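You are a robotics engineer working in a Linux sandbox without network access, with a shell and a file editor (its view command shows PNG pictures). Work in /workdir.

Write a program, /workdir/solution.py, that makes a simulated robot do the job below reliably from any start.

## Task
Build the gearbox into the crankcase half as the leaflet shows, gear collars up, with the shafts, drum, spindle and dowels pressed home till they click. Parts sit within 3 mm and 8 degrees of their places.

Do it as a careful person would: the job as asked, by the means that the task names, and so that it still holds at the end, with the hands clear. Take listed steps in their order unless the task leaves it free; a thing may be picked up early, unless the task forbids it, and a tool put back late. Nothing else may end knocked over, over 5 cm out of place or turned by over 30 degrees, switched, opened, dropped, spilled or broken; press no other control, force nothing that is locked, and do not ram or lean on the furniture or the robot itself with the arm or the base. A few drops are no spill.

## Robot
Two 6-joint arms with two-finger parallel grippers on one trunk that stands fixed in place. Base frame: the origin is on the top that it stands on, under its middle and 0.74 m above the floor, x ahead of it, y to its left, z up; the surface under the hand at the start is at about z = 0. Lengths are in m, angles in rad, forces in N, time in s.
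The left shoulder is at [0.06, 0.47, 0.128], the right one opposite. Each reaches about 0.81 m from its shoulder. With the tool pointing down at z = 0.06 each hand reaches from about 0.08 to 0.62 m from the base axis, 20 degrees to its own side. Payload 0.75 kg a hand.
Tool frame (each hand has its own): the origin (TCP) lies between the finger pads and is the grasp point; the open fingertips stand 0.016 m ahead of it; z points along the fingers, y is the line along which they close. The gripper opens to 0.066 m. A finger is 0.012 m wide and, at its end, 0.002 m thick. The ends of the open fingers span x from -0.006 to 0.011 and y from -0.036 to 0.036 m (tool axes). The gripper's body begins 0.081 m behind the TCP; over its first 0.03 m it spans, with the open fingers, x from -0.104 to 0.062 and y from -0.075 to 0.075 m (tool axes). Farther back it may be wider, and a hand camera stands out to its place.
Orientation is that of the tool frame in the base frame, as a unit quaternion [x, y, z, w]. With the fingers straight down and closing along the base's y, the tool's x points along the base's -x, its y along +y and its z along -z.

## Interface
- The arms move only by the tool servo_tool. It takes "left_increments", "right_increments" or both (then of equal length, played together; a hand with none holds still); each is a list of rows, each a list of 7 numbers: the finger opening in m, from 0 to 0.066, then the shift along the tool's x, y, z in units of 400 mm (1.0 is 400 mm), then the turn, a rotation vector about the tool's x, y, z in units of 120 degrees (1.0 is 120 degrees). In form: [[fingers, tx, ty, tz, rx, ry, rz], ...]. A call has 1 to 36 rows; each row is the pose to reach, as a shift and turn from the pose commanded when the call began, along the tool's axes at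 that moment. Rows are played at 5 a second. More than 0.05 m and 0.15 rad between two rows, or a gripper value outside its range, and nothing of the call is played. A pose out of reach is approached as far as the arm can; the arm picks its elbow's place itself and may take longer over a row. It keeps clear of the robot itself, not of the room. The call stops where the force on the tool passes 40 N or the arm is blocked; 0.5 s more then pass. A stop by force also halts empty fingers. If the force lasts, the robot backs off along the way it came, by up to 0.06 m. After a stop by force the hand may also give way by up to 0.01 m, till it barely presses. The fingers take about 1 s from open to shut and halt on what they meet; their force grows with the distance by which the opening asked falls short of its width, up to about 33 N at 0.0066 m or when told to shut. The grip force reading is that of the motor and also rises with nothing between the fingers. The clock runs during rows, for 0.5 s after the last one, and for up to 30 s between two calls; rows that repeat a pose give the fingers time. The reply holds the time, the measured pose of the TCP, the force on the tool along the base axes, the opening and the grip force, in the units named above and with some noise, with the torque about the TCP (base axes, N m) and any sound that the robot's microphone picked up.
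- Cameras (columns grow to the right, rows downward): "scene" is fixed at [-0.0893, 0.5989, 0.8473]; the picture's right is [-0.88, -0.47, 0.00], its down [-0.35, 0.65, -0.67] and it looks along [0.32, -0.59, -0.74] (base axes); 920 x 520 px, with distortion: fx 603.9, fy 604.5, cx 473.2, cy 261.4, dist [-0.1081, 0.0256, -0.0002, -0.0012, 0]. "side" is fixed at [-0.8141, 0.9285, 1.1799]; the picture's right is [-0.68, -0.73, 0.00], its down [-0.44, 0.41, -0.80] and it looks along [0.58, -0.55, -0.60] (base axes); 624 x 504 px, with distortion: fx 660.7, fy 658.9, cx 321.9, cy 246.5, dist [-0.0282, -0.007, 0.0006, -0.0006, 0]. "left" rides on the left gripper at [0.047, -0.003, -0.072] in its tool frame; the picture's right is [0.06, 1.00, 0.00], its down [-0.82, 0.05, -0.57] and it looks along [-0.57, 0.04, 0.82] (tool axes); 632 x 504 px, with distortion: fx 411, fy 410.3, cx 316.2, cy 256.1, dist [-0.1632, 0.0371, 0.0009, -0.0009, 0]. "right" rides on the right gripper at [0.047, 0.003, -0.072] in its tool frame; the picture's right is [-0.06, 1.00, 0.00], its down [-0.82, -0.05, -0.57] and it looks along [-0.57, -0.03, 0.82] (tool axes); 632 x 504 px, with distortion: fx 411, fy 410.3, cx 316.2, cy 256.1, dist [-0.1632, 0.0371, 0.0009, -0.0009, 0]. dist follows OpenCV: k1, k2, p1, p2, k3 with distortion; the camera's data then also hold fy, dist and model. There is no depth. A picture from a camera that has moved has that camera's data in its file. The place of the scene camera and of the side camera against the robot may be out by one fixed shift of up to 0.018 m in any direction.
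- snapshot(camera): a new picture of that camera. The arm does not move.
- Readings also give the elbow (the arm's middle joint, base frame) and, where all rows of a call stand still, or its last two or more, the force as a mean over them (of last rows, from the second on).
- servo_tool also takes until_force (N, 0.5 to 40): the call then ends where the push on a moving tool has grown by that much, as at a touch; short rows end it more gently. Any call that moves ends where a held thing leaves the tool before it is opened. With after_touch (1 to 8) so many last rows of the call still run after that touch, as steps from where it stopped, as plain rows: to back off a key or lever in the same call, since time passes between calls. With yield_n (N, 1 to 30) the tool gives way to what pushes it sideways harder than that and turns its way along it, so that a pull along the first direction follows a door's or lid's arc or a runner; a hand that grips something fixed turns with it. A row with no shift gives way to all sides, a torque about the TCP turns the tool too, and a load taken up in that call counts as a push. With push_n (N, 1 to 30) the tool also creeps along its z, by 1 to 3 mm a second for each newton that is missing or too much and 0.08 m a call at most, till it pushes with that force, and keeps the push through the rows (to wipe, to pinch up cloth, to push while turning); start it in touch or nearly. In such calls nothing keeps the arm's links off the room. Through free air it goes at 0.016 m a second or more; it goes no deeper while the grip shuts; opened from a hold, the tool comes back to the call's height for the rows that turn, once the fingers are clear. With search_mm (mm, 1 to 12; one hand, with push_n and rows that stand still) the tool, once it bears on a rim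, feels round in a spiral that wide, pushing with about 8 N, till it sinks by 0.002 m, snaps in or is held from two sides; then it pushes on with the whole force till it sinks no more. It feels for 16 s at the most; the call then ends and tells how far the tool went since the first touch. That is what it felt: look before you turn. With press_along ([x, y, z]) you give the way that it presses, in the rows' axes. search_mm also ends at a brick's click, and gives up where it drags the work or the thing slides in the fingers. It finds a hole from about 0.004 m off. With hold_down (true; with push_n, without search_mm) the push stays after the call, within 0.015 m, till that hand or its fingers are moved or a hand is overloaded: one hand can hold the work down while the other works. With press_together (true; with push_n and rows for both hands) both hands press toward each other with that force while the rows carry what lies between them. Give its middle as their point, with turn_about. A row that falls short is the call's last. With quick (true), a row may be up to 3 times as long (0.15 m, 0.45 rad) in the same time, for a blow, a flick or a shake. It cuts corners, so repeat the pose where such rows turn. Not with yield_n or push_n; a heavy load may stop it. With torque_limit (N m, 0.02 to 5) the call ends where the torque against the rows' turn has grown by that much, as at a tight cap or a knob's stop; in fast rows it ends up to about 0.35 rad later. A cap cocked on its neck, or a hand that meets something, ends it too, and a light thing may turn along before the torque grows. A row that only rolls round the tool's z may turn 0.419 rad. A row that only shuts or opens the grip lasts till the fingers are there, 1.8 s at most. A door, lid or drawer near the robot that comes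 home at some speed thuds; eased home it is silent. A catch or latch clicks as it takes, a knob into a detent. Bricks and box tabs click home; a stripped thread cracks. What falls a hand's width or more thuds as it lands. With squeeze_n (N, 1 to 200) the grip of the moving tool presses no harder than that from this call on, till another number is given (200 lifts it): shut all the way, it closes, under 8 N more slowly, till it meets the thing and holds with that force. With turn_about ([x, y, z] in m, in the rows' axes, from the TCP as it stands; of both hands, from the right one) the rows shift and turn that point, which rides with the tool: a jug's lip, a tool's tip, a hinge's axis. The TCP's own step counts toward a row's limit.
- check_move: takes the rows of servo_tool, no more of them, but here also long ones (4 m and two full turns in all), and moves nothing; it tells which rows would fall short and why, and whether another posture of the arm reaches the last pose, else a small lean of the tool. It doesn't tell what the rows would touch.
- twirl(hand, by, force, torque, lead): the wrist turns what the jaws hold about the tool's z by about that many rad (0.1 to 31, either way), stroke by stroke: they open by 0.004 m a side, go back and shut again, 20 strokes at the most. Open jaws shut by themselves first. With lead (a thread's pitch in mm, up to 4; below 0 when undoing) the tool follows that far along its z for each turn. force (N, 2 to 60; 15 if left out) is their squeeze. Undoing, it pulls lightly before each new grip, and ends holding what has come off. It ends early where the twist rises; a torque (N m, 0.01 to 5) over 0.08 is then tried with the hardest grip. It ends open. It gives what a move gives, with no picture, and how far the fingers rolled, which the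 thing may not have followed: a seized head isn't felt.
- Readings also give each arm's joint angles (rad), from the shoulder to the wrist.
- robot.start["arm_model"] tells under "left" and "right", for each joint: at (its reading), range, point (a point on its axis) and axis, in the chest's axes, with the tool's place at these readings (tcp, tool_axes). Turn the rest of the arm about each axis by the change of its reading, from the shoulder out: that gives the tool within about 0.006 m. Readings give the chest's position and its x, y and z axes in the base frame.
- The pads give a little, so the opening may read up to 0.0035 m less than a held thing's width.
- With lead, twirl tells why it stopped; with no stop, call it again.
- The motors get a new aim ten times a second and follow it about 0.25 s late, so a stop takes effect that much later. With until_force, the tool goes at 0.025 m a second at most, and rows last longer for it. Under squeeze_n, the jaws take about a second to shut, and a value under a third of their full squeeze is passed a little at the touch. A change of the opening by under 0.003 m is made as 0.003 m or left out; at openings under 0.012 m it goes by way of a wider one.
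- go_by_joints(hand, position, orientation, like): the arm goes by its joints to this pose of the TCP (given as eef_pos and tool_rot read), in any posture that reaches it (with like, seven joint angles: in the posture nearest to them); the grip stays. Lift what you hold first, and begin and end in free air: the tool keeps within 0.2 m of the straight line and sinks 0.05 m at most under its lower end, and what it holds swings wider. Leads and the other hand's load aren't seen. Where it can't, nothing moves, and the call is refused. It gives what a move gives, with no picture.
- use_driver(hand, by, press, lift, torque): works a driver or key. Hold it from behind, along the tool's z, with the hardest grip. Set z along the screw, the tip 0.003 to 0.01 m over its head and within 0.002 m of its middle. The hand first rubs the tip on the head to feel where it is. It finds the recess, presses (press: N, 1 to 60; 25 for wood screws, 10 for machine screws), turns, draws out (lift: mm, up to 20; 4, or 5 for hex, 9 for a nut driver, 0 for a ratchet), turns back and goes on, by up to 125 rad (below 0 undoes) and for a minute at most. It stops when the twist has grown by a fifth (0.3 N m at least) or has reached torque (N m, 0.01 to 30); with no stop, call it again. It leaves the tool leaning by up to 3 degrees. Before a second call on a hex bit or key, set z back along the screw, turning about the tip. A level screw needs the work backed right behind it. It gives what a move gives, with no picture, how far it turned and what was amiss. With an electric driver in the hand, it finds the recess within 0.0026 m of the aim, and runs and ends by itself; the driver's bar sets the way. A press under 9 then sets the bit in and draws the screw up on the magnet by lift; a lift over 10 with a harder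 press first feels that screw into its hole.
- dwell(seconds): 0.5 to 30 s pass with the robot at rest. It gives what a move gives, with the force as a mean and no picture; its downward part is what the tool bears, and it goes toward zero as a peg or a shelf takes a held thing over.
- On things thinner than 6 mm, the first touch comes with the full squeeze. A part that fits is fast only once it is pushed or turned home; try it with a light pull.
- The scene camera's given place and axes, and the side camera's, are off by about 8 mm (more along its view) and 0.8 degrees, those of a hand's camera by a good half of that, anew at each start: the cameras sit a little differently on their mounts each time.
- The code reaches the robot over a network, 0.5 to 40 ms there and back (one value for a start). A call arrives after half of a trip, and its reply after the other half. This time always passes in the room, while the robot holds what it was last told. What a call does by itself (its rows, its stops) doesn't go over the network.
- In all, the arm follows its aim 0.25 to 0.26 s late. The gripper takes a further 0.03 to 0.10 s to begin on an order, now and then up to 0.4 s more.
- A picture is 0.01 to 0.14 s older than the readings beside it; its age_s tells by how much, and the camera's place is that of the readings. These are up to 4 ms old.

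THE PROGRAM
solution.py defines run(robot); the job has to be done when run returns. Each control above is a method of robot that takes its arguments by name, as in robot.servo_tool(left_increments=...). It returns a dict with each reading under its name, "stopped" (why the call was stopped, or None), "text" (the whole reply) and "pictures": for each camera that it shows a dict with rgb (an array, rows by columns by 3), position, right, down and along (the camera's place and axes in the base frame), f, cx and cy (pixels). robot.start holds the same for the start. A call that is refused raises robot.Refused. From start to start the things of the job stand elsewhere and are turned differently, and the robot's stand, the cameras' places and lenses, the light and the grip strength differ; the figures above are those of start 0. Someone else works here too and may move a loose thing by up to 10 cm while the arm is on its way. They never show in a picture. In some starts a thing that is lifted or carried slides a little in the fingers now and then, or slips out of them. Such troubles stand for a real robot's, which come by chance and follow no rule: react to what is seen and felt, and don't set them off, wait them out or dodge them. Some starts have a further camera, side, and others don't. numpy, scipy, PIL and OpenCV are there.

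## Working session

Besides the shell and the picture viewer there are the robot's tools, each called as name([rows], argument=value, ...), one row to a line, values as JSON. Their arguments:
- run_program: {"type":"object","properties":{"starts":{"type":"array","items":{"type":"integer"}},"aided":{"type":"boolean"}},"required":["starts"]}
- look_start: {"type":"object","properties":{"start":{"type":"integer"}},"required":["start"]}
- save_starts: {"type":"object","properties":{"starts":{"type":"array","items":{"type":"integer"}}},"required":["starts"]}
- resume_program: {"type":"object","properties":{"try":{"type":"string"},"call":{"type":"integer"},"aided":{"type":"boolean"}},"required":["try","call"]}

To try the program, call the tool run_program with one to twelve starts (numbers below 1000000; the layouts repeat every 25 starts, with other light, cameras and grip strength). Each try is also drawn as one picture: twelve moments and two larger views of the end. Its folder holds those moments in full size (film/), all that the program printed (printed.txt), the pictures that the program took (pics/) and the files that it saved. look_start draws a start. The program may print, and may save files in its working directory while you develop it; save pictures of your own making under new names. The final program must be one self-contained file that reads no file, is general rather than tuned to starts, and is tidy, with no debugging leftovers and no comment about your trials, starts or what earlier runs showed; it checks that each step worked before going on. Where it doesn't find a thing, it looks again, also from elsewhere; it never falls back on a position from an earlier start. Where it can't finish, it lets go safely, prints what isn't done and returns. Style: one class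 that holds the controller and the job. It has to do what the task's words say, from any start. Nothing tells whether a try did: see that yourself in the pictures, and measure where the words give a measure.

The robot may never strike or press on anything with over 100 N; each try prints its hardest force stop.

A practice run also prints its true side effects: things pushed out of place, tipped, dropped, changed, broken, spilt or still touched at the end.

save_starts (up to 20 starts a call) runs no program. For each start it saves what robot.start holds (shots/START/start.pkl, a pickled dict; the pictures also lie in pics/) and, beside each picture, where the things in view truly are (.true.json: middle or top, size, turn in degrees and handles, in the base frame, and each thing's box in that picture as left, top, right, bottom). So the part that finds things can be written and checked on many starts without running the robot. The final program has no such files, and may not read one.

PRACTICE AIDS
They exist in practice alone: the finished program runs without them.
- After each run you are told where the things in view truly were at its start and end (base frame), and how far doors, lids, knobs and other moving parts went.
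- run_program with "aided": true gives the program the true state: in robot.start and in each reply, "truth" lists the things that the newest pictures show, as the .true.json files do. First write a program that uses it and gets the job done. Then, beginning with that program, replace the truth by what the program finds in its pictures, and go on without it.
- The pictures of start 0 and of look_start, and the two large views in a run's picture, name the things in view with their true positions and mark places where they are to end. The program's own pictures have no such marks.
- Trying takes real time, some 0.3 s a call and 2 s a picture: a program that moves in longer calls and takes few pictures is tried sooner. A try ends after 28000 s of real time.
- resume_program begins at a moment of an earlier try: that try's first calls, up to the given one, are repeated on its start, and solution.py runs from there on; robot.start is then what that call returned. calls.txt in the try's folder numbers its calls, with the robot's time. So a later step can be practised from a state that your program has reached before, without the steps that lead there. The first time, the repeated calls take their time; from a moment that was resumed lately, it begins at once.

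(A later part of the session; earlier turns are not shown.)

```bash
cd /workdir && sed -n 520,960p gearbox.py
```

```text
GRID = np.stack(np.meshgrid(np.arange(-80, 820, CELL), np.arange(-620, 620, CELL), [0.0], indexing="ij"), -1)[:, :, 0]
WORK_AREA = (abs(GRID[..., 0] - 370) < 370) & (abs(GRID[..., 1]) < 540)
SURVEY = ((520, 0), (330, 160), (130, 110), (150, 320), (350, 350), (480, 190), (600, 340),
          (130, -90), (320, -190), (160, -290), (350, -390), (480, -210), (600, -350))


def tints(view):
    """The colour of each pixel, judged against the grey of the fingers."""
    if not hasattr(view, "tints"):
        edge_field(view)
        blue, red = (view.channels[name] - np.median(view.channels[name][view.hidden]) for name in ("blue", "red"))
        glare = view.channels["light"] > np.log(222)
        bench = ((blue > 0.16) & ~view.hidden & ~glare).astype(np.float32)
        level = (cv2.blur(blue * bench, (121, 121)) + 0.02 * 0.28) / (cv2.blur(bench, (121, 121)) + 0.02)
        view.tints = np.select([view.hidden, glare, blue > level - 0.13, red > 0.66, blue > -0.3, red > -0.34 * blue],
                               [UNSEEN, STEEL, BENCH, RED, STEEL, BROWN], YELLOW).astype(np.uint8)
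    return view.tints


def tints_at(view, points):
    pixels = project(view, points).astype(np.float32)
    return cv2.remap(tints(view), pixels[..., 0], pixels[..., 1], cv2.INTER_NEAREST)


def chart(views, heights):
    """For each cell of the grid at these heights, the share of each colour in what the views show of it."""
    points, votes = GRID + Z * np.asarray(heights)[..., None], np.zeros((6, *GRID.shape[:2]), np.float32)
    for view in views:
        lines = view.camera[:3, 3] - points
        steepness = lines[..., 2] / np.linalg.norm(lines, axis=-1)
        votes += (tints_at(view, points) == np.arange(6)[:, None, None]) * (steepness > 0.45) * steepness ** 4
    return votes / np.maximum(votes[BENCH:].sum(0), 1e-9)


def patches(mask, width):
    """The cells of each connected patch that is at least so wide, as points."""
    size = int(width / CELL)
    kernel = cv2.getStructuringElement(cv2.MORPH_ELLIPSE, (size, size))
    count, labels = cv2.connectedComponents(cv2.morphologyEx(mask.astype(np.uint8), cv2.MORPH_OPEN, kernel))
    return [GRID[labels == label] for label in range(1, count)]


def widened(mask, margin):
    size = 2 * int(margin / CELL) + 1
    return cv2.dilate(np.uint8(mask), cv2.getStructuringElement(cv2.MORPH_ELLIPSE, (size, size))) > 0


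def cells_near(point, radius):
    return np.hypot(GRID[..., 0] - point[0], GRID[..., 1] - point[1]) < radius


def cells_of(points):
    """The rows and the columns of the grid under these points."""
    return tuple(np.clip(((points - GRID[0, 0])[..., axis] / CELL).round().astype(np.int32), 0, GRID.shape[axis] - 1) for axis in (0, 1))


def relief(things):
    """How high these things reach over each cell of the grid, by what they cover low down."""
    hulls, heights = [], np.zeros(GRID.shape[:2], np.float32)
    for thing in things:
        for solid in thing.solids:
            rim = outline(solid, 8)[0]
            hulls.append(carry(thing.pose, np.r_[rim + Z * solid[6], rim + Z * min(solid[7], solid[6] + 110)]))
    for hull in sorted(hulls, key=lambda points: points[:, 2].max()):
        cv2.fillConvexPoly(heights, cv2.convexHull(np.c_[cells_of(hull)[::-1]]), hull[:, 2].max())
    return heights


def settled(shape, pose, ground):
    """The pose in which a part comes to rest on the ground's relief, propped up where that is uneven."""
    middle, slopes = carry(pose, shape.middle), np.array(list(product(np.arange(-0.48, 0.5, 0.04), repeat=2)))
    points = carry(pose, shape.skin)
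    gaps = points[:, 2] - ground[cells_of(points)]
    drops = (gaps + slopes @ (points - middle)[:, :2].T).min(1)
    best = np.argmax(drops - 2 * np.linalg.norm(slopes, axis=1))
    return shift(*middle - Z * drops[best]) @ turn(np.cross(np.r_[slopes[best], 0], Z)) @ shift(*-middle) @ pose


def bounding_box(points):
    """The middle of the smallest rectangle round the points, the angle of its long side, and its sides."""
    centre, sides, angle = cv2.minAreaRect(points[:, :2].astype(np.float32))
    return np.r_[centre, 0], (angle + 90 * (sides[0] < sides[1])) * DEG, max(sides) + CELL, min(sides) + CELL


def best_views(views, centre, radius, count=2):
    """The views that show a place most fully, most closely and against the barest ground."""
    around = (np.asarray(centre) + outline(disc(radius, 0, 0), radius / 6)[0])[None]

    def merit(view):
        colours, line = tints_at(view, around), view.camera[:3, 3] - centre
        clear = np.mean((colours == BENCH) | (colours == RED))
        return np.mean(colours != UNSEEN) ** 5 * (0.2 + clear) * line[2] ** 3 / (line @ line) ** 2

    ranked = sorted(((merit(view), index) for index, view in enumerate(views)), reverse=True)[:count]
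    return [views[index] for value, index in ranked if value >= 0.5 * ranked[0][0]]


def match_silhouette(view, shape, pose, reach):
    """Slides a part over the bench to where its silhouette fits a picture best; gives the fit, to 1, and the pose."""
    scale = view.focal[0] / np.linalg.norm(view.camera[:3, 3] - pose[:3, 3])
    band, reach = int(3 * scale) + 1, int(reach * scale) + 1
    hulls = [project(view, carry(pose, points)) for points in shape.corners]
    corner = np.floor(np.concatenate(hulls).min(0)).astype(int) - band
    size = np.minimum(np.ceil(np.concatenate(hulls).max(0)).astype(int) + band - corner, 700)
    inside = np.zeros(size[::-1], np.uint8)
    for hull in hulls:
        cv2.fillConvexPoly(inside, cv2.convexHull((hull - corner).round().astype(np.int32)), 1)
    kernel = cv2.getStructuringElement(cv2.MORPH_ELLIPSE, (2 * band + 1, 2 * band + 1))
    core, outside = cv2.erode(inside, kernel), cv2.dilate(inside, kernel) - inside
    lining = inside - core + 0.25 * core
    colours = cv2.warpAffine(tints(view), np.c_[np.eye(2), reach - corner], tuple(size + 2 * reach), flags=cv2.INTER_NEAREST)
    own = cv2.morphologyEx(np.uint8(colours == shape.colour), cv2.MORPH_CLOSE, kernel) > 0
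    bare = ((colours == BENCH) | (colours == RED)) & ~own
    scores = (cv2.matchTemplate((own + 0.4 * (colours > RED) * ~own).astype(np.float32), np.float32(lining / lining.sum()), cv2.TM_CCORR)
              + cv2.matchTemplate((bare + 0.5 * ~bare * ~own).astype(np.float32), np.float32(outside / outside.sum()), cv2.TM_CCORR) - 1)
    _, score, _, spot = cv2.minMaxLoc(scores)
    centre = carry(pose, shape.middle)
    moved = onto_level(view, project(view, centre) + spot - reach, centre[2])[0]
    return score, shift(*(moved - centre)) @ pose


def teeth_fit(views, shape, pose):
    """How toothed a gear's face looks at this model's radius, against the radius where it looks most so."""
    radii, angles, ripple = np.arange(10, 33, 0.25), np.linspace(0, 2 * np.pi, 360), 0
    points = carry(pose, radii[:, None, None] * np.c_[np.cos(angles), np.sin(angles), 0 * angles] + Z * 10 * (pose[2, 2] > 0))
    for view in views:
        light = sample(view.channels["light"], project(view, points))
        ripple = ripple + np.median(abs(light[:, 3:] - light[:, :-3]), axis=1)
    ripple = np.convolve(ripple, np.ones(9), "same")
    return np.interp(shape.radius + 0.2, radii, ripple) / ripple.max()


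def end_for_end(shape, pose):
    return pose @ shift(z=shape.height) @ turn(X * np.pi)


def drum_by_grooves(views, pose):
    """The drum's pose, turned end for end if its grooves say so: the foot's half has two wide plain bands."""
    heights, evidence = np.arange(15, 65.1, 0.5), 0.0
    plain = 1.0 * ((heights < 19.5) | (abs(heights - 35.5) < 3))
    for view in views:
        eye = carry(inverse(pose), view.camera[:3, 3])
        angles = np.arctan2(eye[1], eye[0]) + np.linspace(-0.9, 0.9, 25)
        points = 15 * np.c_[np.cos(angles), np.sin(angles), 0 * angles][:, None] + heights[:, None] * Z
        evidence += sample(view.channels["light"], project(view, carry(pose, points))).mean(0) @ (plain - plain[::-1])
    return pose if evidence > 0 else end_for_end(MODELS["shift drum"], pose)


def grounded(shape, attitude):
    """A part in this attitude, touching the bench with its middle over the origin."""
    centre = carry(attitude, shape.middle)
    return shift(-centre[0], -centre[1], -carry(attitude, np.concatenate(shape.corners))[:, 2].min()) @ attitude


def levelled(shape, pose):
    """A part set flat on the bench with its middle over the origin, turned as little as may be from its pose."""
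    axis, upright = pose[:3, 2], abs(pose[2, 2]) > 0.7
    normal = np.cross(axis, Z * np.sign(axis[2]) if upright else unit(axis * [1, 1, 0]))
    return grounded(shape, turn(unit(normal) * np.arcsin(np.linalg.norm(normal))) @ pose)


def righted(shape, pose):
    """How to set a part down so that it comes nearer to standing as it is built in, and how it then rests.

    A gear or fork that has tipped over is let go aslant and topples; a gear that is upside down goes on its rim first.
    """
    if shape.kind in PRESSED:
        return [levelled(shape, pose)] * 2
    up, slant = pose[2, :3], 30 * (pose[2, 2] < 0.7 and shape.kind != "strainer")
    if pose[2, 2] < -0.7 and shape.kind != "strainer":
        up, slant = -X, 65 if shape.kind == "fork" else 90
    aslant = grounded(shape, turn(unit(np.cross(up, Z)) * slant * DEG))
    return aslant, aslant if slant == 90 else grounded(shape, np.eye(4))


def look_alikes(shape, pose, fallen):
    """The poses of a resting part that have much the same silhouette."""
    if shape.kind == "strainer":
        return [pose, pose @ shift(*shape.middle) @ turn(Y * 90 * DEG) @ shift(*-shape.middle)]
    lopsided = shape.kind == "shaft" or fallen and shape.kind in ("gear", "fork") and shape.colour != BROWN
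    return [pose, end_for_end(shape, pose)][:1 + lopsided]


def resting_poses(shape, fallen=False):
    """The ways in which a part can lie on the bench with its middle over the origin."""
    spins = [turn(Z * angle) for angle in np.arange(0, 360 if shape.kind in ("shaft", "fork", "strainer") else 180, 15) * DEG]
    on_side = turn(Y * 90 * DEG) @ turn(Z * 90 * DEG)
    if shape.kind == "fork":
        ways = [np.eye(4)] + [on_side @ turn(Z * roll * DEG) for roll in (13, 167) if fallen]
    elif shape.kind in ("gear", "washer"):
        return [np.eye(4)] + [spin @ grounded(shape, on_side) for spin in spins if fallen and shape.kind == "gear"]
    else:
        ways = [on_side]
    return [spin @ grounded(shape, way) for way in ways for spin in spins]


# ---------------------------------------------------------------- the case

CASE_CIRCLES = (
    (0, 0, 40, 12.85, "red", -1), (0, 0, 40, 9.2, "red", 1), (0, -40, 40, 12.85, "red", -1), (0, -40, 40, 9.2, "red", 1),
    (6, 72, 38.3, 21.4, "red", -1), (6, 72, 38.3, 15.5, "red", 1), (0, 0, 40, 19.2, "light", -1),
    (0, -40, 40, 19.2, "light", -1), (6, 72, 38.3, 33.3, "light", -1), (-23.7, -77.9, 40, 12.1, "light", -1),
    (63, -20, 40, 12.1, "light", -1), (-50, 72, 55, 9.8, "light", -1), (52, -94, 55, 9.8, "light", -1))
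CASE_RINGS = [*(ring for x, y, z, radius, _, _ in CASE_CIRCLES for ring in rings((radius, z), centre=(x, y))),
              *(ring for place in (MAIN, COUNTER, SPINDLE, DRUM) for ring in rings((6.2, 39.8), centre=place)),
              *(ring for place in DOWELS for ring in rings((4.8, 54.6), centre=place)), *rings((5, 106.4), centre=RAIL)]
PLATE = np.array([[-80.0, -135.0], [110.0, -135.0], [110.0, 130.0], [-80.0, 130.0]])
PLATE_TOP = 8.0
LOOKOUTS = ((350, -55), (330, 130), (330, -230), (200, 0))
# The hand's roll and lean, and the camera's distance, for each view of the case.
CASE_VIEWS = ((0, 15, 270), (-50, 15, 230), (-100, 25, 220), (0, 35, 250), (50, 15, 230), (100, 25, 220), (170, 25, 230), (0, 5, 200))


def case_edges(eye):
    """Edge samples of the case for an eye in its frame: points, outward normals, channels, signs."""
    angles = np.linspace(0, 2 * np.pi, 48, endpoint=False)
    spokes = np.c_[np.cos(angles), np.sin(angles), 0 * angles]
    groups = [(np.array([x, y, z]) + radius * spokes, spokes, channel, sign)
              for x, y, z, radius, channel, sign in CASE_CIRCLES]
    for start, end in zip(PLATE, np.roll(PLATE, -1, 0)):
        outward = unit(np.array([end[1] - start[1], start[0] - end[0], 0]))
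        height = 0.0 if (eye[:2] - start) @ outward[:2] > 0 else PLATE_TOP
        groups.append((np.linspace([*start, height], [*end, height], 32)[1:-1], np.tile(outward, (30, 1)), "red", -1))
    return (np.concatenate([group[0] for group in groups]), np.concatenate([group[1] for group in groups]),
            np.concatenate([[group[2]] * len(group[0]) for group in groups]),
            np.concatenate([[group[3]] * len(group[0]) for group in groups]))


def find_seals(view):
    """A rough pose of the case from the red seals of its two small bearings, or None."""
    contours, nesting = cv2.findContours((view.channels["red"] > 0.45).astype(np.uint8),
                                         cv2.RETR_CCOMP, cv2.CHAIN_APPROX_NONE)
    seals = []
    for hole, links in zip(contours, nesting[0] if contours else ()):
        if links[3] < 0 or len(hole) < 24 or not 0.25 < cv2.contourArea(hole) / cv2.contourArea(contours[links[3]]) < 0.75:
            continue
        rim = onto_level(view, contours[links[3]][:, 0], 40)[:, :2]
        centre = np.linalg.lstsq(np.c_[2 * rim, np.ones(len(rim))], (rim ** 2).sum(1), rcond=None)[0][:2]
        radii = np.linalg.norm(rim - centre, axis=1)
        if 9 < radii.mean() < 17 and radii.std() < 0.1 * radii.mean() and centre[0] < 520:
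            seals.append(centre)
    if len(seals) != 2:
        return None
    counter, main = sorted(seals, key=lambda centre: centre[1])
    step = main - counter
    if not 30 < np.linalg.norm(step) < 50:
        return None
    eye = view.camera[:3, 3]
    origin = eye + (np.r_[main, 40] - eye) * 40 / np.linalg.norm(step)
    return shift(*origin) @ turn(Z * np.arctan2(-step[0], step[1])) @ shift(z=-40)


def fit_case(view, pose):
    """Fits the case's edges from a rough pose; gives the pose and its covariance, or None."""
    for reach, count in ((4, 192), (8, 288), (8, None), (6, None), (4, None), (3, None), (2, None), (2, None)):
        points, normals, channels, signs = (item[:count] for item in case_edges(carry(inverse(pose), view.camera[:3, 3])))
        pixels = project(view, carry(pose, points))
        along = unit(project(view, carry(pose, points + 0.1 * np.cross(Z, normals))) - pixels)
        across = np.c_[along[:, 1], -along[:, 0]]
        across *= np.sign(((project(view, carry(pose, points + 0.1 * normals)) - pixels) * across).sum(1))[:, None]
        steps = np.arange(-reach - 1, reach + 1.1, 0.5)
        lines = pixels[:, None] + steps[:, None] * across[:, None]
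        profile = np.where((channels == "red")[:, None], sample(view.channels["red"], lines) / 2,
                           sample(view.channels["light"], lines))
        slope = (profile[:, 2:] - profile[:, :-2]) * signs[:, None]
        best = np.clip(slope.argmax(1), 1, slope.shape[1] - 2)
        before, peak, after = (slope[np.arange(len(best)), best + k] for k in (-1, 0, 1))
        offset = steps[1:-1][best] + 0.25 * (before - after) / np.minimum(before - 2 * peak + after, -1e-9)
        good = ((peak > 0.04) & (peak >= before) & (peak >= after) & (pixels > 3).all(1)
                & (pixels < np.array(view.rgb.shape[1::-1]) - 4).all(1))
        found = (pixels + offset[:, None] * across)[good]

        def misfit(twist):
            moved = project(view, carry(pose @ motion(twist * [1, 1, 1, .01, .01, .01]), points[good]))
            return np.r_[((moved - found) * across[good]).sum(1), 0.05 * twist]

        fit = least_squares(misfit, np.zeros(6), loss="cauchy", f_scale=max(0.3, reach / 6), max_nfev=12)
        pose = pose @ motion(fit.x * [1, 1, 1, .01, .01, .01])
    close = abs(fit.fun) < 0.5
    if close.sum() < 300 or np.median(abs(fit.fun)) > 0.42:
        return None
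    jacobian = fit.jac[close] / [1, 1, 1, .01, .01, .01]
    return pose, np.linalg.inv(jacobian.T @ jacobian)


def likeliest_offset(misses, sight):
    """Where an opening most likely lies from its estimate, after touches that missed it.

    The estimate is least sure along the camera's line of sight.
    """
    steps = np.arange(-4, 4.1, 0.25)
    offsets = np.stack(np.meshgrid(steps, steps, [0.0], indexing="ij"), -1)[:, :, 0]
    spread = 0.7 ** 2 * np.eye(2) + 1.2 ** 2 * np.outer(sight[:2], sight[:2])
    belief = (1 + (offsets[..., :2] @ np.linalg.inv(spread) * offsets[..., :2]).sum(-1) / 5) ** -3.5
    for miss in misses:
        belief *= 1 - 0.8 * np.exp(-((offsets - miss)[..., :2] ** 2).sum(-1) / (2 * 0.65 ** 2))
    belief = cv2.GaussianBlur(belief, (0, 0), 2)
    return offsets[np.unravel_index(belief.argmax(), belief.shape)]


class GearboxBuilder:
    """The controller of both arms, and the job."""

    def __init__(self, robot):
        self.robot = robot
        self.reading = dict(robot.start)
        self.offsets = {hand: np.zeros(6) for hand in SIDE}
        self.mount = {hand: CAMERA_MOUNT[hand].copy() for hand in SIDE}
        self.seatings = {hand: [] for hand in SIDE}
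        self.lead = {hand: np.zeros(6) for hand in SIDE}
        self.opening = {hand: min(66.0, self.width(hand)) for hand in SIDE}
        self.case, self.clicked = None, False
        self.sightings = []
        self.fixtures = [Record(pose=np.eye(4), solids=ROBOT)]
        self.parts = [Record(name=stage.name, model=MODELS[stage.name], solids=MODELS[stage.name].solids,
                             stage=stage, pose=None, find=None, hand=None, built=False, fallen=False, ends_known=False)
                      for stage in STAGES]
        self.racks, self.finds, self.held = {}, [], None
        self.mistakes, self.mishaps, self.least_score = [], [], 0.85
        self.ground = np.zeros(GRID.shape[:2], np.float32)
        self.filled = self.unchecked = np.zeros(GRID.shape[:2], bool)
        self.clutter, self.last_seen = [], np.array([300.0, 0.0, 0.0])

    # ------------------------------------------------------------ readings

    def width(self, hand):
        return 1000 * self.reading[hand + "_width"]

    def listen(self, reply):
        """Keeps track of whether the part being built in has clicked home; gives the reply."""
        sounds = "".join(line for line in reply["text"].splitlines() if "heard" in line)
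        self.clicked = (self.clicked or "snap" in sounds) and "pop" not in sounds
        return reply

    def fell_short(self):
        return "out of reach" in self.reading["text"]

    def joints(self, hand):
        """The motors' angles, sharpened by the finer reading of the tool's position."""
        joints = np.delete(np.array(self.reading[hand + "_joint angles"], float), 2)
        tool, points, axes = arm_chain(hand, joints)
        jacobian = np.cross(axes, tool[:3, 3] - points).T
        miss = 1000 * np.array(self.reading[hand + "_eef_pos"]) - tool[:3, 3]
        return joints + jacobian.T @ np.linalg.solve(jacobian @ jacobian.T + 1e3 * np.eye(3), miss)

    def true_tool(self, hand, joints, offsets=None):
        offsets = self.offsets[hand] if offsets is None else offsets
        return arm_chain(hand, joints + offsets)[0]

    def tool(self, hand):
        return self.true_tool(hand, self.joints(hand))

    def joints_for(self, hand, pose):
        return arm_joints(hand, pose) - self.offsets[hand]

    def look(self, hand):
        """A picture from a hand's camera. Its given place tells the joints' angles, once its given mount is known."""
        picture, given = self.listen(self.robot.snapshot(camera=hand))["pictures"][hand], np.eye(4)
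        u, _, vt = np.linalg.svd(np.c_[picture["right"], picture["down"], picture["along"]])
        given[:3, :3], given[:3, 3] = u @ vt, 1000 * np.asarray(picture["position"])
        self.seatings[hand].append(twist_of(inverse(arm_chain(hand, self.joints(hand))[0] @ CAMERA_MOUNT[hand]) @ given))
        joints = arm_joints(hand, given @ inverse(CAMERA_MOUNT[hand] @ motion(np.median(self.seatings[hand], axis=0))))
        tool = self.true_tool(hand, joints)
        return Record(hand=hand, joints=joints, tool=tool, camera=tool @ self.mount[hand], rgb=picture["rgb"],
                      width=self.width(hand), channels=colour_channels(picture["rgb"]),
                      focal=np.array([picture["f"], picture["fy"]]), distortion=np.asarray(picture["dist"], float),
                      centre=np.array([picture["cx"], picture["cy"]]) - 0.5)

    # ------------------------------------------------------------ moving

    def command(self, hand):
        """The joint angles that the motors aim at."""
        joints = self.joints(hand)
        return joints - sag_and_play(hand, joints)[0] + self.lead[hand]

    def send(self, hand, poses, way, hold=1, touching=False):
        """Sends poses for the motors to aim at; `way` is the direction in which each joint is to end its move."""
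        start, aims = self.joints(hand), [arm_chain(hand, self.command(hand))[0]]
        for pose in poses:
            step = twist_of(inverse(aims[-1]) @ pose)
            count = int(max(np.linalg.norm(step[:3]) / 46, np.linalg.norm(step[3:]) / 0.14)) + 1
            aims += [aims[-1] @ motion(share * step) for share in np.arange(1, count + 1) / count]
        for first in range(0, len(aims) - 1, 33):
            twists = [twist_of(inverse(aims[first]) @ aim) for aim in aims[first + 1:first + 34]]
            rows = [[self.opening[hand] / 1000, *(twist[:3] / 400).tolist(), *(twist[3:] / (120 * DEG)).tolist()] for twist in twists]
            self.reading = self.listen(self.robot.servo_tool(**{hand + "_increments": rows + rows[-1:] * hold}))
            if self.reading["stopped"]:
                break
        end = self.joints(hand)
        sag, play = sag_and_play(hand, end)
        lead = (arm_joints(hand, aims[-1]) - end + sag + np.pi) % (2 * np.pi) - np.pi
        if self.reading["stopped"]:
            lead = np.zeros(6)
        elif not touching:
            lead = np.where((abs(end - start) > 2e-3) & (way != 0), way * play, np.clip(lead, -play, play))
        self.lead[hand] = lead
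        if self.held and self.width(self.held.hand) < 1.5:
            raise InterruptedError(f"the {self.held.name} has slipped")
        return self.reading["stopped"]

    def play(self, hand, path, push=0.0, **options):
        """Sends a joint path, leading each joint by its sag, its friction and the push asked for."""
        last, way, poses = self.joints(hand), np.zeros(6), []
        for joints in path:
            moving = abs(joints - last) > 5e-4
            way, last = np.where(moving, np.sign(joints - last), way), np.where(moving, joints, last)
            sag, play = sag_and_play(hand, joints)
            poses.append(arm_chain(hand, joints - sag + way * play + push)[0])
        return self.send(hand, poses, way, **options)

    def slide(self, hand, point, places, speed=2.5, **options):
        """Brings a point of the tool through places nearby by shifts alone, which the arm follows best."""
        joints, lead, way, poses = self.joints(hand), self.lead[hand], np.zeros(6), []
        aim, corners = arm_chain(hand, self.command(hand))[0], np.vstack([carry(self.tool(hand), point), places])
        for target in np.concatenate([np.linspace(start, end, min(int(np.linalg.norm(end - start) / speed) + 2, 30))[1:]
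                                      for start, end in zip(corners, corners[1:])]):
            sag, play = sag_and_play(hand, joints)
            for _ in range(25):
                lead = (arm_joints(hand, aim) + sag - joints + np.pi) % (2 * np.pi) - np.pi
                step = lead - np.clip(lead, -play, play)
                miss = target - carry(self.true_tool(hand, joints + step), point)
                if np.linalg.norm(miss) < 0.1:
                    break
                aim = shift(*0.8 * miss) @ aim
            joints, way = joints + step, np.sign(step)
            poses.append(aim)
        return self.send(hand, poses, way, **options)

    def lean_on(self, hand, point, force):
        """Presses straight down with a point of the tool, from where it stands; gives the place that it gets to."""
        joints = self.joints(hand)
        tool, points, axes = arm_chain(hand, joints + self.offsets[hand])
        strain = np.cross(axes, carry(tool, point) - points) @ -Z * force / 1000 / JOINT_STIFFNESS
        sag, play = sag_and_play(hand, joints)
        rest = joints - sag + play * (JOINT_PLAY_BY_LOAD > 0) * (force > 0)
        self.send(hand, [arm_chain(hand, rest + share * strain)[0] for share in (0.5, 0.8, 1)], np.zeros(6),
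                  hold=4 * (force > 0), touching=True)
        return carry(self.tool(hand), point)

    def lower(self, hand, point, bottom, force):
        """Lowers a point of the tool toward a height, leaning on it where it is held up; gives the height reached."""
```

```bash
cd /workdir && sed -n 960,1420p gearbox.py
```

```text
        """Lowers a point of the tool toward a height, leaning on it where it is held up; gives the height reached."""
        height = carry(self.tool(hand), point)[2]
        while height > bottom + 1:
            before, step = height, min(height - bottom, 8)
            self.glide(hand, shift(z=-step) @ self.tool(hand), 3, touching=True)
            height = carry(self.tool(hand), point)[2]
            if height > max(before - step / 2, bottom + 1):
                height = self.lean_on(hand, point, force)[2]
            if height > before - 1:
                break
        return height

    def follow(self, hand, corners, speed=30.0, **options):
        """Moves through the joint angles given, easing in and out; gives the reason for a stop."""
        corners = np.array([self.joints(hand), *corners])
        dense = np.concatenate([np.linspace(a, b, 6, endpoint=False) for a, b in zip(corners, corners[1:])] + [corners[-1:]])
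        poses = [arm_chain(hand, joints)[0] for joints in dense]
        twists = np.array([twist_of(inverse(a) @ b) for a, b in zip(poses, poses[1:])])
        cost = np.maximum(np.linalg.norm(twists[:, :3], axis=1) / speed, np.linalg.norm(twists[:, 3:], axis=1) / 0.11)
        progress = np.r_[0, np.cumsum(cost + 1e-9)]
        count = int(np.ceil(progress[-1] + 2 * min(progress[-1], 1.0)))
        pace = np.minimum(np.minimum(np.arange(1, count + 1), np.arange(count, 0, -1)), 3)
        marks = np.cumsum(pace) / pace.sum() * progress[-1]
        path = np.array([np.interp(marks, progress, angles) for angles in dense.T]).T
        for piece in np.array_split(path, -(-count // 31)):
            stopped = self.play(hand, piece, **options)
            if stopped:
                return stopped
        return None

    def straight(self, hand, pose, start=None):
        """Joint angles along the straight line to a pose."""
        start = self.tool(hand) if start is None else start
        twist = twist_of(inverse(start) @ pose)
        count = int(max(np.linalg.norm(twist[:3]) / 20, np.linalg.norm(twist[3:]) / 0.15)) + 1
        return [self.joints_for(hand, start @ motion(twist * (k + 1) / count)) for k in range(count)]

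    def close_in(self, hand, point, place, tolerance=0.55, leeway=2.5):
        """Brings a point of the tool down on a place in ever shorter steps; tells whether nothing hindered that."""
        for _ in range(8):
            miss = carry(self.tool(hand), point) - place
            if np.hypot(miss[0], miss[1]) < tolerance and abs(miss[2]) < leeway:
                break
            if self.slide(hand, point, place + Z * max(0.0, 0.5 * miss[2] - 0.5), 5) or self.fell_short():
                return False
        return True

    def touch_down(self, hand, point, place):
        """Sets a point of the tool down on a place; gives where it came down."""
        self.close_in(hand, point, place + Z * 3.5, 0.7, 2.0)
        for _ in range(3):
            play = sag_and_play(hand, self.joints(hand))[1]
            self.lead[hand] = np.clip(self.lead[hand], -play, play)
            if self.slide(hand, point, place - Z, 1.2, touching=True) or carry(self.tool(hand), point)[2] < place[2] + 1:
                break
        return carry(self.tool(hand), point)

    def set_fingers(self, hand, opening):
        rows = 2 + int(abs(opening - self.width(hand)) / 13)
        self.opening[hand] = opening
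        self.reading = self.listen(self.robot.servo_tool(**{hand + "_increments": [[opening / 1000, 0, 0, 0, 0, 0, 0]] * rows}))

    # ------------------------------------------------------------ calibration

    def viewpoint(self, hand, target, distance, attitude, above=0.25):
        """The tool pose from which the target shows `above` the picture's middle, clear of the fingers."""
        camera = attitude @ self.mount[hand]
        line = unit(camera[:3, 2] - above * camera[:3, 1])
        return shift(*(np.asarray(target) - distance * line - camera[:3, 3])) @ attitude

    def sight_case(self, view):
        rough = find_seals(view)
        fitted = None if rough is None else fit_case(view, rough)
        if fitted is not None:
            covariance = fitted[1] + np.diag([0.1, 0.1, 0.1, 4e-4, 4e-4, 4e-4]) ** 2
            self.sightings.append(Record(hand=view.hand, joints=view.joints, seen=inverse(view.camera) @ fitted[0],
                                         weight=np.linalg.cholesky(np.linalg.inv(covariance)).T))
        return fitted is not None

    def calibrate(self):
        """Looks at the case from several sides with each hand, then solves for the arms' errors."""
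        views = []
        for hand in ("right", "left"):
            self.park(OTHER[hand])
            for count, (lookout, (roll, lean, distance)) in enumerate(product(LOOKOUTS, CASE_VIEWS)):
                if count >= len(CASE_VIEWS) and sum(sighting.hand == hand for sighting in self.sightings) > 4:
                    break
                target = np.r_[lookout, 40] if self.case is None else carry(self.case, [10, -10, 40])
                bearing = np.arctan2(*(target - SHOULDER[hand])[1::-1])
                attitude = turn(Z * bearing) @ turn(-Y * lean * DEG) @ pointing_down(roll * DEG)
                self.follow(hand, [self.joints_for(hand, within_reach(hand, self.viewpoint(hand, target, distance, attitude)))])
                views.append(self.look(hand))
                if self.sight_case(views[-1]) and self.case is None:
                    self.case = views[-1].camera @ self.sightings[0].seen
            else:
                raise LookupError("the case isn't in clear sight")
        self.solve_calibration()
        for view in views:
            view.tool = self.true_tool(view.hand, view.joints)
            view.camera = view.tool @ self.mount[view.hand]
        return views

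    def solve_calibration(self):
        """Finds the joint offsets, the camera mounts and the case's pose that explain all sightings."""
        spread = np.r_[np.full(6, 0.03), np.full(3, 4.0), np.full(3, 0.005)]
        spread = np.r_[spread, spread, 100.0, 100.0, 0.3, 0.3]

        def unpack(values):
            values = values * spread
            arms = {hand: (values[k:k + 6], CAMERA_MOUNT[hand] @ motion(values[k + 6:k + 12]))
                    for hand, k in zip(SIDE, (0, 12))}
            return arms, shift(350 + values[24], values[25], values[26]) @ turn(Z * values[27])

        def misfit(values):
            arms, case = unpack(values)
            errors = [s.weight @ twist_of(inverse(self.true_tool(s.hand, s.joints, arms[s.hand][0])
                                                  @ arms[s.hand][1] @ s.seen) @ case) for s in self.sightings]
            return np.concatenate([*errors, values])

        fit = least_squares(misfit, least_squares(misfit, np.zeros(28), max_nfev=6).x, loss="soft_l1", f_scale=2, max_nfev=15)
        arms, self.case = unpack(fit.x)
        for hand, (offsets, mount) in arms.items():
            self.offsets[hand], self.mount[hand] = offsets, mount
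        return fit

    # ------------------------------------------------------------ planning

    def gaps(self, points, leave_out=None):
        """The distance from the points to the table and to each thing near them."""
        gaps = [points[:, 2].min()]
        low, high = points.min(0), points.max(0)
        for thing in (*self.fixtures, *self.racks.values(), *self.clutter, *self.parts):
            if thing is leave_out or thing is self.held or thing.pose is None:
                continue
            solids = np.asarray(thing.solids)
            centres = carry(thing.pose, np.c_[solids[:, :2], solids[:, 6:].mean(1)])
            extents = np.linalg.norm(np.c_[solids[:, 3:5] + solids[:, 5:6], (solids[:, 7] - solids[:, 6]) / 2], axis=1)
            near = np.linalg.norm(np.clip(centres, low, high) - centres, axis=1) < extents + 20
            if near.any():
                close = (abs(points - centres[near].mean(0)) < np.ptp(centres[near], axis=0) + extents[near].max() + 20).all(1)
                if close.any():
                    gaps.append(distances(solids[near], carry(inverse(thing.pose), points[close])).min())
        return np.array(gaps)

    def stance_cost(self, hand, pose, openings, rise, part=None):
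        """How awkward it is to bring the hand straight down to a pose from `rise` above; inf if it can't."""
        joints, raised = self.joints_for(hand, pose), self.joints_for(hand, shift(z=rise) @ pose)
        margin = min(joint_margin(joints), joint_margin(raised))
        if margin < 0.04 or abs(joints - raised).max() > 1.0:
            return np.inf
        points = carry(pose, hand_skin(*openings))
        floor = points[-len(HAND_BODY):, 2].min()
        if floor < 2 or points[:, 2].min() < 0.5:
            return np.inf
        gaps = np.r_[floor, self.gaps(points, part)[1:]]
        if gaps.min() < 0.4:
            return np.inf
        stretch, fold, lean = 0.9 / (joints[2] - 0.2), max(0.0, joints[2] - 2.5), np.arccos(min(1.0, -pose[2, 2]))
        crowding = max(0.0, (KEEP_OUT[:, 3] - np.linalg.norm(points[::4, None] - KEEP_OUT[:, :3], axis=-1)).max())
        return (((4.3 / gaps) ** 2).sum() + 0.15 / margin + stretch ** 3 + 40 * fold + 0.8 * crowding
                + 1.5 * lean ** 2 + 0.1 * joints[3] ** 2)

    def picks(self, part, pose, tight=False):
        """The holds on a part at a pose that the arms can reach.

        Tight ones come down off its middle or askew, and leave it to the closing fingers to line it up.
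        """
        shape, origin, axis, skews, rolls = part.model, pose[:3, 3], pose[:3, 2], (0,), (0,)
        headings, leans = np.arange(0, 360, 10) * DEG, np.arange(-50, 51, 10) * DEG
        square = np.arctan2(pose[1, 0], pose[0, 0]) + np.array([0, np.pi])
        if abs(axis[2]) < 0.7:
            lengthwise, leans = np.arctan2(axis[1], axis[0]) + np.array([0, np.pi]), np.arange(-70, 71, 10 if tight else 5) * DEG
            spans = {"gear": [(5, -4, 4, 2 * shape.radius, lengthwise)], "fork": [(13, -5, 5, 16, lengthwise)],
                     "drum": [(52, -5, 9, 30, lengthwise), (40, -4, 9, 30, lengthwise), (40, 7.5, 15, 56, lengthwise + np.pi / 2)],
                     "dowel": [(21, -3.7, 3.7, 10, lengthwise), (12, -3.7, 3.7, 24, lengthwise + np.pi / 2)],
                     "strainer": [(27, -1.9, 2.5, 36, lengthwise)], "shaft": [(shape.height - 22, -5, 5, 15, lengthwise)]}
            skews = (0, -14, 14, -28, 28) if tight else skews
            rolls = (0, -13, 13, -26, 26) if shape.kind == "drum" or tight and shape.kind in PRESSED else rolls
        elif axis[2] < 0:
            leans = np.arange(-60, 61, 5) * DEG
            spans = {"gear": [(5, -4, 5, 2 * shape.radius, square)], "fork": [(7, -5, 5, 16, square)]}
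        else:
            leans = leans[leans > 15 * DEG] if shape.kind == "shaft" else leans
            raised = origin[2] > np.median(self.ground[cells_near(origin, 13)]) + 2.5
            spans = {"gear": [(5, -3.5, 5, 2 * shape.radius, headings)], "fork": [(11, -5.5, 5, 16, headings)],
                     "washer": [(1, -3.5, 3.5, 26, headings) if raised else (1, -0.4, 1, 26, headings)],
                     "shaft": [(shape.height - 44, -9, 9, 15, headings)], "drum": [(58, -8, 8, 30, headings)],
                     "dowel": [(20, -5, 4, 10, headings)], "strainer": [(29, -5, 5, 5, square), (29, -5, 5, 36, square + np.pi / 2)]}
        picks = []
        for along, low, high, width, headings in spans[shape.kind]:
            x, y, z = centre = origin + along * axis
            lowest = max(z + low, np.median(self.ground[cells_near(centre, width / 2)]) + 0.7)
            for heading, lean in product(headings, leans):
                grip = inverse(pose) @ pinch_pose(x, y, lowest, max(z + high, lowest + 1), pointing_down(heading, lean))
                offsets = [3.5 * turn(Z * (heading + k * np.pi / 2))[:3, 0] for k in range(4 * tight)]
                for skew, roll, offset in product(skews, rolls, [np.zeros(3), *offsets]):
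                    held = shift(*centre) @ turn(Z * skew * DEG) @ shift(*-centre) @ pose @ turn(Z * roll * DEG)
                    stance, risk = shift(*offset) @ held @ grip, abs(skew) / 4 + 2 * offset.any()
                    picks += [Record(hand=hand, pose=held, grip=grip, stance=stance, risk=risk, width=width,
                                     opening=min(66, width + 12 + abs(skew) / 3), sink=1.5 * (low > -2))
                              for hand in SIDE if joint_margin(self.joints_for(hand, stance)) > 0.04]
        return picks

    def pick_cost(self, part, pick):
        mishaps = sum(hand == pick.hand and np.linalg.norm(twist_of(inverse(pose) @ pick.stance) * [1, 1, 1, 70, 70, 70]) < 30
                      for hand, pose in self.mishaps)
        return (self.stance_cost(pick.hand, pick.stance, (pick.width, pick.opening), 40, part) + pick.risk
                + 20 * pick.stance[2, 1] ** 2 + 12 * mishaps)

    def holds(self, part, pose, tight=False):
        """The holds on a part at a pose, which may be either way round if its two ends look alike."""
        kind, ways = part.model.kind, [pose]
        if pose[2, 2] < 0.7 and (kind == "strainer" or kind == "dowel" and not part.ends_known):
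            ways = [pose, end_for_end(part.model, pose)]
        elif kind == "gear" and pose[2, 2] < -0.7:
            ways = [pose @ turn(Z * spin) for spin in np.arange(0, 180, 10) * DEG]
        return [pick for way in ways for pick in self.picks(part, way, tight)]

    def view_cost(self, part, camera, pose):
        """How poorly a camera sees a part's foot and a fork's prongs: too flat, end-on, at the picture's edge or hidden."""
        steepness, (_, down, ahead) = unit(carry(inverse(pose), camera[:3, 3]))[2], carry(inverse(camera), pose[:3, 3])
        hidden = self.gaps(np.linspace(pose[:3, 3], camera[:3, 3], 12)[2:], part).min() < 2
        prongs = carry(inverse(camera) @ pose, np.c_[FORK_PROFILE[0], np.zeros(len(FORK_PROFILE[0]))])
        rows, columns = prongs[:, 1] / prongs[:, 2], prongs[:, 0] / prongs[:, 2]
        shown = np.mean((rows > -0.6) & (rows < 0.3 * abs(columns) - 0.2)) if part.model.kind == "fork" else 1.0
        end_on = max(0.0, steepness - 0.95) * (part.model.kind in ("drum", "strainer"))
        return (12 * max(0.0, 0.5 - shown) + 25 * max(0.0, 0.6 - steepness) + 150 * end_on
                + 50 * max(0.0, np.arctan2(-down, ahead) - 0.47) + 6 * hidden)

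    def release_cost(self, part, pick, goal, pose):
        """How awkward it is to bring a part that is held like this to a pose."""
        tool = pose @ pick.grip
        key = pick.hand, *np.round(tool[:3].ravel() * np.tile([20, 20, 20, 0.5], 3)).astype(int)
        if key not in goal.known:
            openings = pick.width, min(66, pick.width + 7)
            goal.known[key] = self.stance_cost(pick.hand, tool, openings, goal.above - pose[2, 3], part)
        if goal.entry is None or goal.known[key] == np.inf:
            return goal.known[key]
        hovering = shift(z=goal.entry + 15 - pose[2, 3]) @ pose
        return goal.known[key] + self.view_cost(part, hovering @ pick.grip @ self.mount[pick.hand], hovering)

    def best_release(self, part, pick, goal):
        """The cheapest pose in which to let go of a part that is held like this, after its cost."""
        best = np.inf, None
        for drop in goal.drops:
            penalty = 0.5 * (drop - goal.drops[0])
            for spin in np.arange(goal.spins * (best[0] > penalty + 2)) * 2 * np.pi / goal.spins:
                pose = shift(z=drop) @ goal.pose @ turn(Z * spin)
                best = min(best, (self.release_cost(part, pick, goal, pose) + penalty, pose), key=lambda option: option[0])
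        return best

    def plan(self, part, picks, goal):
        """The cheapest of these holds by which to take a part and bring it straight down to its goal."""
        best = Record(cost=np.inf)
        for pick in picks:
            key = pick.hand, *np.round(pick.grip[:3].ravel(), 2)
            if key not in goal.known:
                goal.known[key] = self.best_release(part, pick, goal)[0]
            pick.cost, pick.goal = goal.known[key], goal
            if pick.cost < best.cost:
                pick.cost += self.pick_cost(part, pick)
                best = min(best, pick, key=lambda option: option.cost)
        return best

    def free_places(self, near):
        """Places on the bench with room round them that both hands reach, the nearest first."""
        things = [*self.fixtures, *self.racks.values(), *(part for part in self.parts if part.pose is not None and part.pose is not near)]
        room = cv2.distanceTransform(np.uint8(WORK_AREA & (relief(things + self.clutter) == 0)), cv2.DIST_L2, 3)[::20, ::20] * CELL
        places = GRID[::20, ::20]
        cost = np.linalg.norm(places - near[:3, 3], axis=-1) / 4 + np.linalg.norm(places - [220, 0, 0], axis=-1) / 2 - 2 * np.minimum(room, 90)
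        return places[room > 45][np.argsort(cost[room > 45])]

    def roomy_holds(self, part, picks, rest):
        """The cheapest of these holds, after their costs, that keep the hand off the bench when the part rests so."""
        options = [(self.pick_cost(part, pick), pick) for pick in picks if carry(rest @ pick.grip, HAND_BODY)[:, 2].min() > 0]
        return sorted((option for option in options if option[0] < np.inf), key=lambda option: option[0])[:10]

    def onward_cost(self, part, pose, goal):
        """How awkward it is to bring a part from a pose to its goal or, if it has tipped over, to right it."""
        picks, tipped = self.holds(part, pose), pose[2, 2] < 0.7 and part.model.kind not in PRESSED
        righting = self.roomy_holds(part, picks, righted(part.model, pose)[0]) if tipped else []
        return min([self.plan(part, picks, goal).cost] + [cost + 14 for cost, _ in righting])

    def plan_relay(self, part, picks, goal, rest, after):
        """The cheapest way to lay a part down elsewhere, as `rest`, so that it can be taken on from there, as `after`."""
        best, picks = Record(cost=np.inf), self.roomy_holds(part, picks, rest)
        for tried, place in enumerate(self.free_places(part.pose)[:60:2] if picks else ()):
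            for angle in np.arange(0, 360, 20) * DEG:
                spot = shift(*place) @ turn(Z * angle)
                stop = Record(pose=spot @ rest, drops=(0.5, 3), spins=1, entry=None, above=50, known={})
                cost, pick = min(((cost + self.best_release(part, pick, stop)[0], pick) for cost, pick in picks), key=lambda option: option[0])
                if cost < best.cost - 3:
                    cost += self.onward_cost(part, spot @ after, goal)
                if cost < best.cost - 3:
                    best = Record(**{**vars(pick), "cost": cost, "goal": stop})
            if best.cost < picks[0][0] + 11 + 0.7 * tried:
                break
        return best

    def plan_turn_over(self, part, goal):
        """The cheapest way to draw a dowel that is in head first, and lay it so that it can go in the other way round."""
        shape, best = part.model, Record(cost=np.inf)
        hole, swap = Record(**{**vars(goal), "drops": (1, 3, 5), "known": {}}), end_for_end(shape, np.eye(4))
        for place in self.free_places(part.pose)[:90:3]:
            for angle in np.arange(0, 360, 30) * DEG:
                rest = shift(*place) @ turn(Z * angle) @ resting_poses(shape)[0]
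                out = self.plan(part, self.holds(part, rest @ swap), hole)
                cost = out.cost + (min(40, self.plan(part, self.holds(part, rest), goal).cost) if out.cost < best.cost else 0)
                if cost < best.cost:
                    raised = self.best_release(part, out, hole)[1]
                    pose, stance = shift(z=hole.pose[2, 3] - raised[2, 3]) @ raised @ swap, raised @ out.grip
                    best = Record(**{**vars(out), "cost": cost, "pose": pose, "stance": stance, "grip": inverse(pose) @ stance,
                                     "goal": Record(pose=rest, entry=None)})
            if best.cost < 26:
                break
        return best

    def plan_stage(self, part):
        stage = part.stage
        goal = Record(pose=self.case @ stage.seat, drops=stage.drops, spins={"fork": 1, "strainer": 2}.get(part.model.kind, 36),
                      entry=stage.entry, above=max(stage.entry + 8, 112), known={})
        if part.pose[2, 2] < -0.7 and part.model.kind == "dowel":
            return self.plan_turn_over(part, goal)
        picks = self.holds(part, part.pose)
        if not any(self.pick_cost(part, pick) < 22 for pick in picks):
            picks = self.holds(part, part.pose, tight=True)
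        best, shape = self.plan(part, picks, goal), part.model
        if self.in_case(shape, part.pose) or part.pose[2, 2] > 0.7 and shape.kind not in ("gear", "fork"):
            return best
        relays = [(15, righted(shape, part.pose))]
        if part.pose[2, 2] < 0.7 and shape.kind not in PRESSED:
            relays.append((35, [settled(shape, levelled(shape, part.pose), 0 * self.ground)] * 2))
        for bearable, (rest, after) in relays:
            if best.cost > bearable:
                relay = self.plan_relay(part, picks, goal, rest, after)
                best = relay if relay.cost + 8 < best.cost else best
        return best

    def lifted(self, hand, joints, height):
        """Joint angles near these with the tool at a height: straight above if the arm can, else swung up by one joint."""
        pose, hinge = self.true_tool(hand, joints), 2 if joints[2] > 1.3 else 1
        above = self.joints_for(hand, within_reach(hand, shift(z=height - pose[2, 3]) @ pose))
        if joint_margin(above) > 0 and abs(above - joints).max() < 0.8:
            return above
        for _ in range(3):
            pose, points, axes = arm_chain(hand, joints + self.offsets[hand])
            lever = max(150.0, np.cross(pose[:3, 3] - points[hinge], axes[hinge])[2])
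            joints = joints - np.eye(6)[hinge] * max(0.0, height - pose[2, 3]) / lever
        return joints

    def route(self, hand, goal, extra_height):
        """Joint angles up from where the hand is, across at the lowest safe height, and down to the goal."""
        start, points, routes = self.tool(hand), hand_skin(self.width(hand))[::2], []
        if self.held is not None and self.held.hand == hand:
            points = np.r_[points, carry(inverse(self.held.grip), self.held.model.skin)]
        lowest = max(start[2, 3], goal[2, 3]) + extra_height
        for height in np.arange(lowest, max(345, lowest + 1), 20):
            up, down = [self.joints(hand)], [self.joints_for(hand, goal)]
            for path, end in ((up, start), (down, goal)):
                for z in np.arange(height, end[2, 3] + 0.5, -20)[::-1]:
                    path.append(self.lifted(hand, path[-1], z))
            count = int(abs((down[-1] - up[-1]) * [40, 25, 20, 8, 12, 8]).max()) + 2
            across = [self.lifted(hand, joints, height) for joints in np.linspace(up[-1], down[-1], count)]
            room = min(self.gaps(carry(self.true_tool(hand, joints), points)).min() for joints in across)
            routes.append((min(room, 14), -height, up[1:] + across[1:-1] + down[::-1]))
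            if room >= 14:
                break
        return max(routes, key=lambda route: route[:2])[2]

    def travel(self, hand, goal):
        """Moves to a pose, and by a higher way if it is stopped; tells whether it got there."""
        return any(not self.follow(hand, self.route(hand, goal, extra), speed) for extra, speed in ((0, 30), (60, 12)))

    def park(self, hand):
        self.travel(hand, shift(280, -400 * SIDE[hand], 250) @ pointing_down(15 * DEG * SIDE[hand]))

    def glide(self, hand, pose, speed=8.0, **options):
        return self.follow(hand, self.straight(hand, pose), speed, **options)

    def make_way(self, hand):
        """Parks the other hand, unless it is parked."""
        if np.linalg.norm(self.tool(OTHER[hand])[:3, 3] - [280, 400 * SIDE[hand], 250]) > 25:
            self.park(OTHER[hand])

    # ------------------------------------------------------------ searching

    def look_at(self, place, distance=310, slant=0):
        """A picture of a place, from as near to this slant from overhead as a hand gets with ease."""
        options = []
        for hand in SIDE:
            now = self.joints(hand)
            for heading in np.arange(0, 360, 30) * DEG:
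                for lean in np.array([-45, -32, -20, -8, 5, 18]):
                    pose = self.viewpoint(hand, place, distance, pointing_down(heading, lean * DEG))
                    cost = ((lean + 20 - slant) / 11.5) ** 2 + 0.4 * abs(self.joints_for(hand, pose) - now).sum()
                    options.append((cost + 0.01 * place[1] * SIDE[hand], hand, pose))
        best = np.inf, None, None
        for cost, hand, pose in sorted(options, key=lambda option: option[0]):
            if cost < best[0]:
                best = min(best, (cost + self.stance_cost(hand, pose, (66,), 0), hand, pose), key=lambda option: option[0])
        if best[1] is None:
            return None
        _, hand, pose = best
        self.make_way(hand)
        self.opening[hand] = 66
        self.travel(hand, pose)
        return self.look(hand)

    def on_plate(self, points, margin=0.0):
        local = carry(inverse(self.case), points)[..., :2]
        return ((local > PLATE[0] - margin) & (local < PLATE[2] + margin)).all(-1)

    def in_case(self, shape, pose):
        return distances(CASE[1:], carry(inverse(self.case) @ pose, shape.middle) * [1, 1, 0] + Z * 10) < 2

    def find_surroundings(self, shares):
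        """Adds the case, the leaflet behind it and the walls at the bench's end to the fixtures."""
        bench = carry(inverse(self.case), GRID[shares[BENCH] > 0.6])
        back, right = np.percentile(bench[:, 0], 99.9), np.percentile(bench[:, 1], 0.1)
        self.fixtures += [Record(pose=self.case, solids=CASE),
                          Record(pose=self.case, solids=[block((back + 50, -900), (back + 50, 900), 100, 0, 900),
                                                         block((-900, right - 50), (900, right - 50), 100, 0, 900)])]
        ahead = carry(inverse(self.case), GRID)[..., 0] > PLATE[2, 0]
        sheet = carry(inverse(self.case), max(patches(ahead & (shares[BENCH] < 0.2) & shares[BENCH:].any(0), 60), key=len))
        front = np.median([sheet[abs(sheet[:, 1] - y) < CELL, 0].min() for y in np.percentile(sheet[:, 1], np.arange(5, 96, 5))])
        sides = np.sort(sheet[abs(sheet[:, 0] - front - 25) < 15, 1])[[0, -1]]
        self.fixtures.append(Record(pose=self.case @ shift(front - 3, sides.mean()) @ turn(Y * 25 * DEG),
                                    solids=[block((0, 0), (250, 0), np.ptp(sides) + 8, 0, 320)]))

    def slot_fits(self, views, rack, pose):
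        """For each slot of a rack at this pose: its part's name, how surely the part is in it, and the part's pose."""
        for name, slot in rack.slots:
            shape, place = MODELS[name], pose @ slot
            best = best_views(views, carry(place, shape.middle), 35)
            place, found = fit_part(best, shape, place, freedoms(place, pose, (1.5, 1.5, 0), (0, 0, 0)))
            fit = max(match_silhouette(view, shape, place, 1)[0] for view in best) if shape.colour == STEEL else 0.4
            yield name, (0.5 + found + fit) * (found > 0.28 and fit > 0.05), place

    def find_racks(self, views):
        """Finds the wooden racks that these views show whole; what was noted on a rack that has moved is given up."""
        shares = chart(views, RACK_TOP - 1)
        wood = cv2.morphologyEx(np.uint8((shares[BROWN] > 0.3) & (shares[BENCH] < 0.35)), cv2.MORPH_CLOSE, np.ones((7, 7)))
        cut_off = widened(~shares[BENCH:].any(0), 6)
        for patch, (index, rack) in product(patches(wood, 22), enumerate(RACKS)):
            centre, angle, length, width = bounding_box(patch)
            if abs(length - rack.length) < 14 and abs(width - rack.width) < 12 and cut_off[cells_of(patch)].sum() < 12:
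                board = [block((-rack.length / 2, 0), (rack.length / 2, 0), rack.width, 0, RACK_TOP)]
                shape = model("rack", BROWN, board, [rectangle(rack.length, rack.width, 0, RACK_TOP)])
                pose, before = shift(*centre) @ turn(Z * angle), self.racks.get(index)
                pose, _ = fit_part(best_views(views, centre, length / 2, 3), shape, pose, freedoms(pose, pose, (2, 2, 0), (0, 0, 1.5)))
                pose = max(pose, pose @ turn(Z * np.pi), key=lambda way: way[:3, 0] @ before.pose[:3, 0] if before
                           else sum(score for _, score, _ in self.slot_fits(views, rack, way)))
                if before and np.linalg.norm(twist_of(inverse(pose) @ before.pose) * [1, 1, 1, 80, 80, 80]) > 10:
                    self.finds = [find for find in self.finds if not relief([before])[cells_of(find.centre)]]
                self.racks[index] = Record(pose=pose, solids=board + rack.ribs)
        self.ground = relief([Record(pose=self.case, solids=CASE[:1]), *self.racks.values()])

    def resting_freedom(self, shape, pose, reach):
        """How a resting part may differ from its pose; on uneven ground it may also be tilted."""
        points = carry(pose, shape.skin)
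        under = np.array([self.ground[cells_of(points + 3 * way)] for way in (X, Y, -X, -Y)])
```

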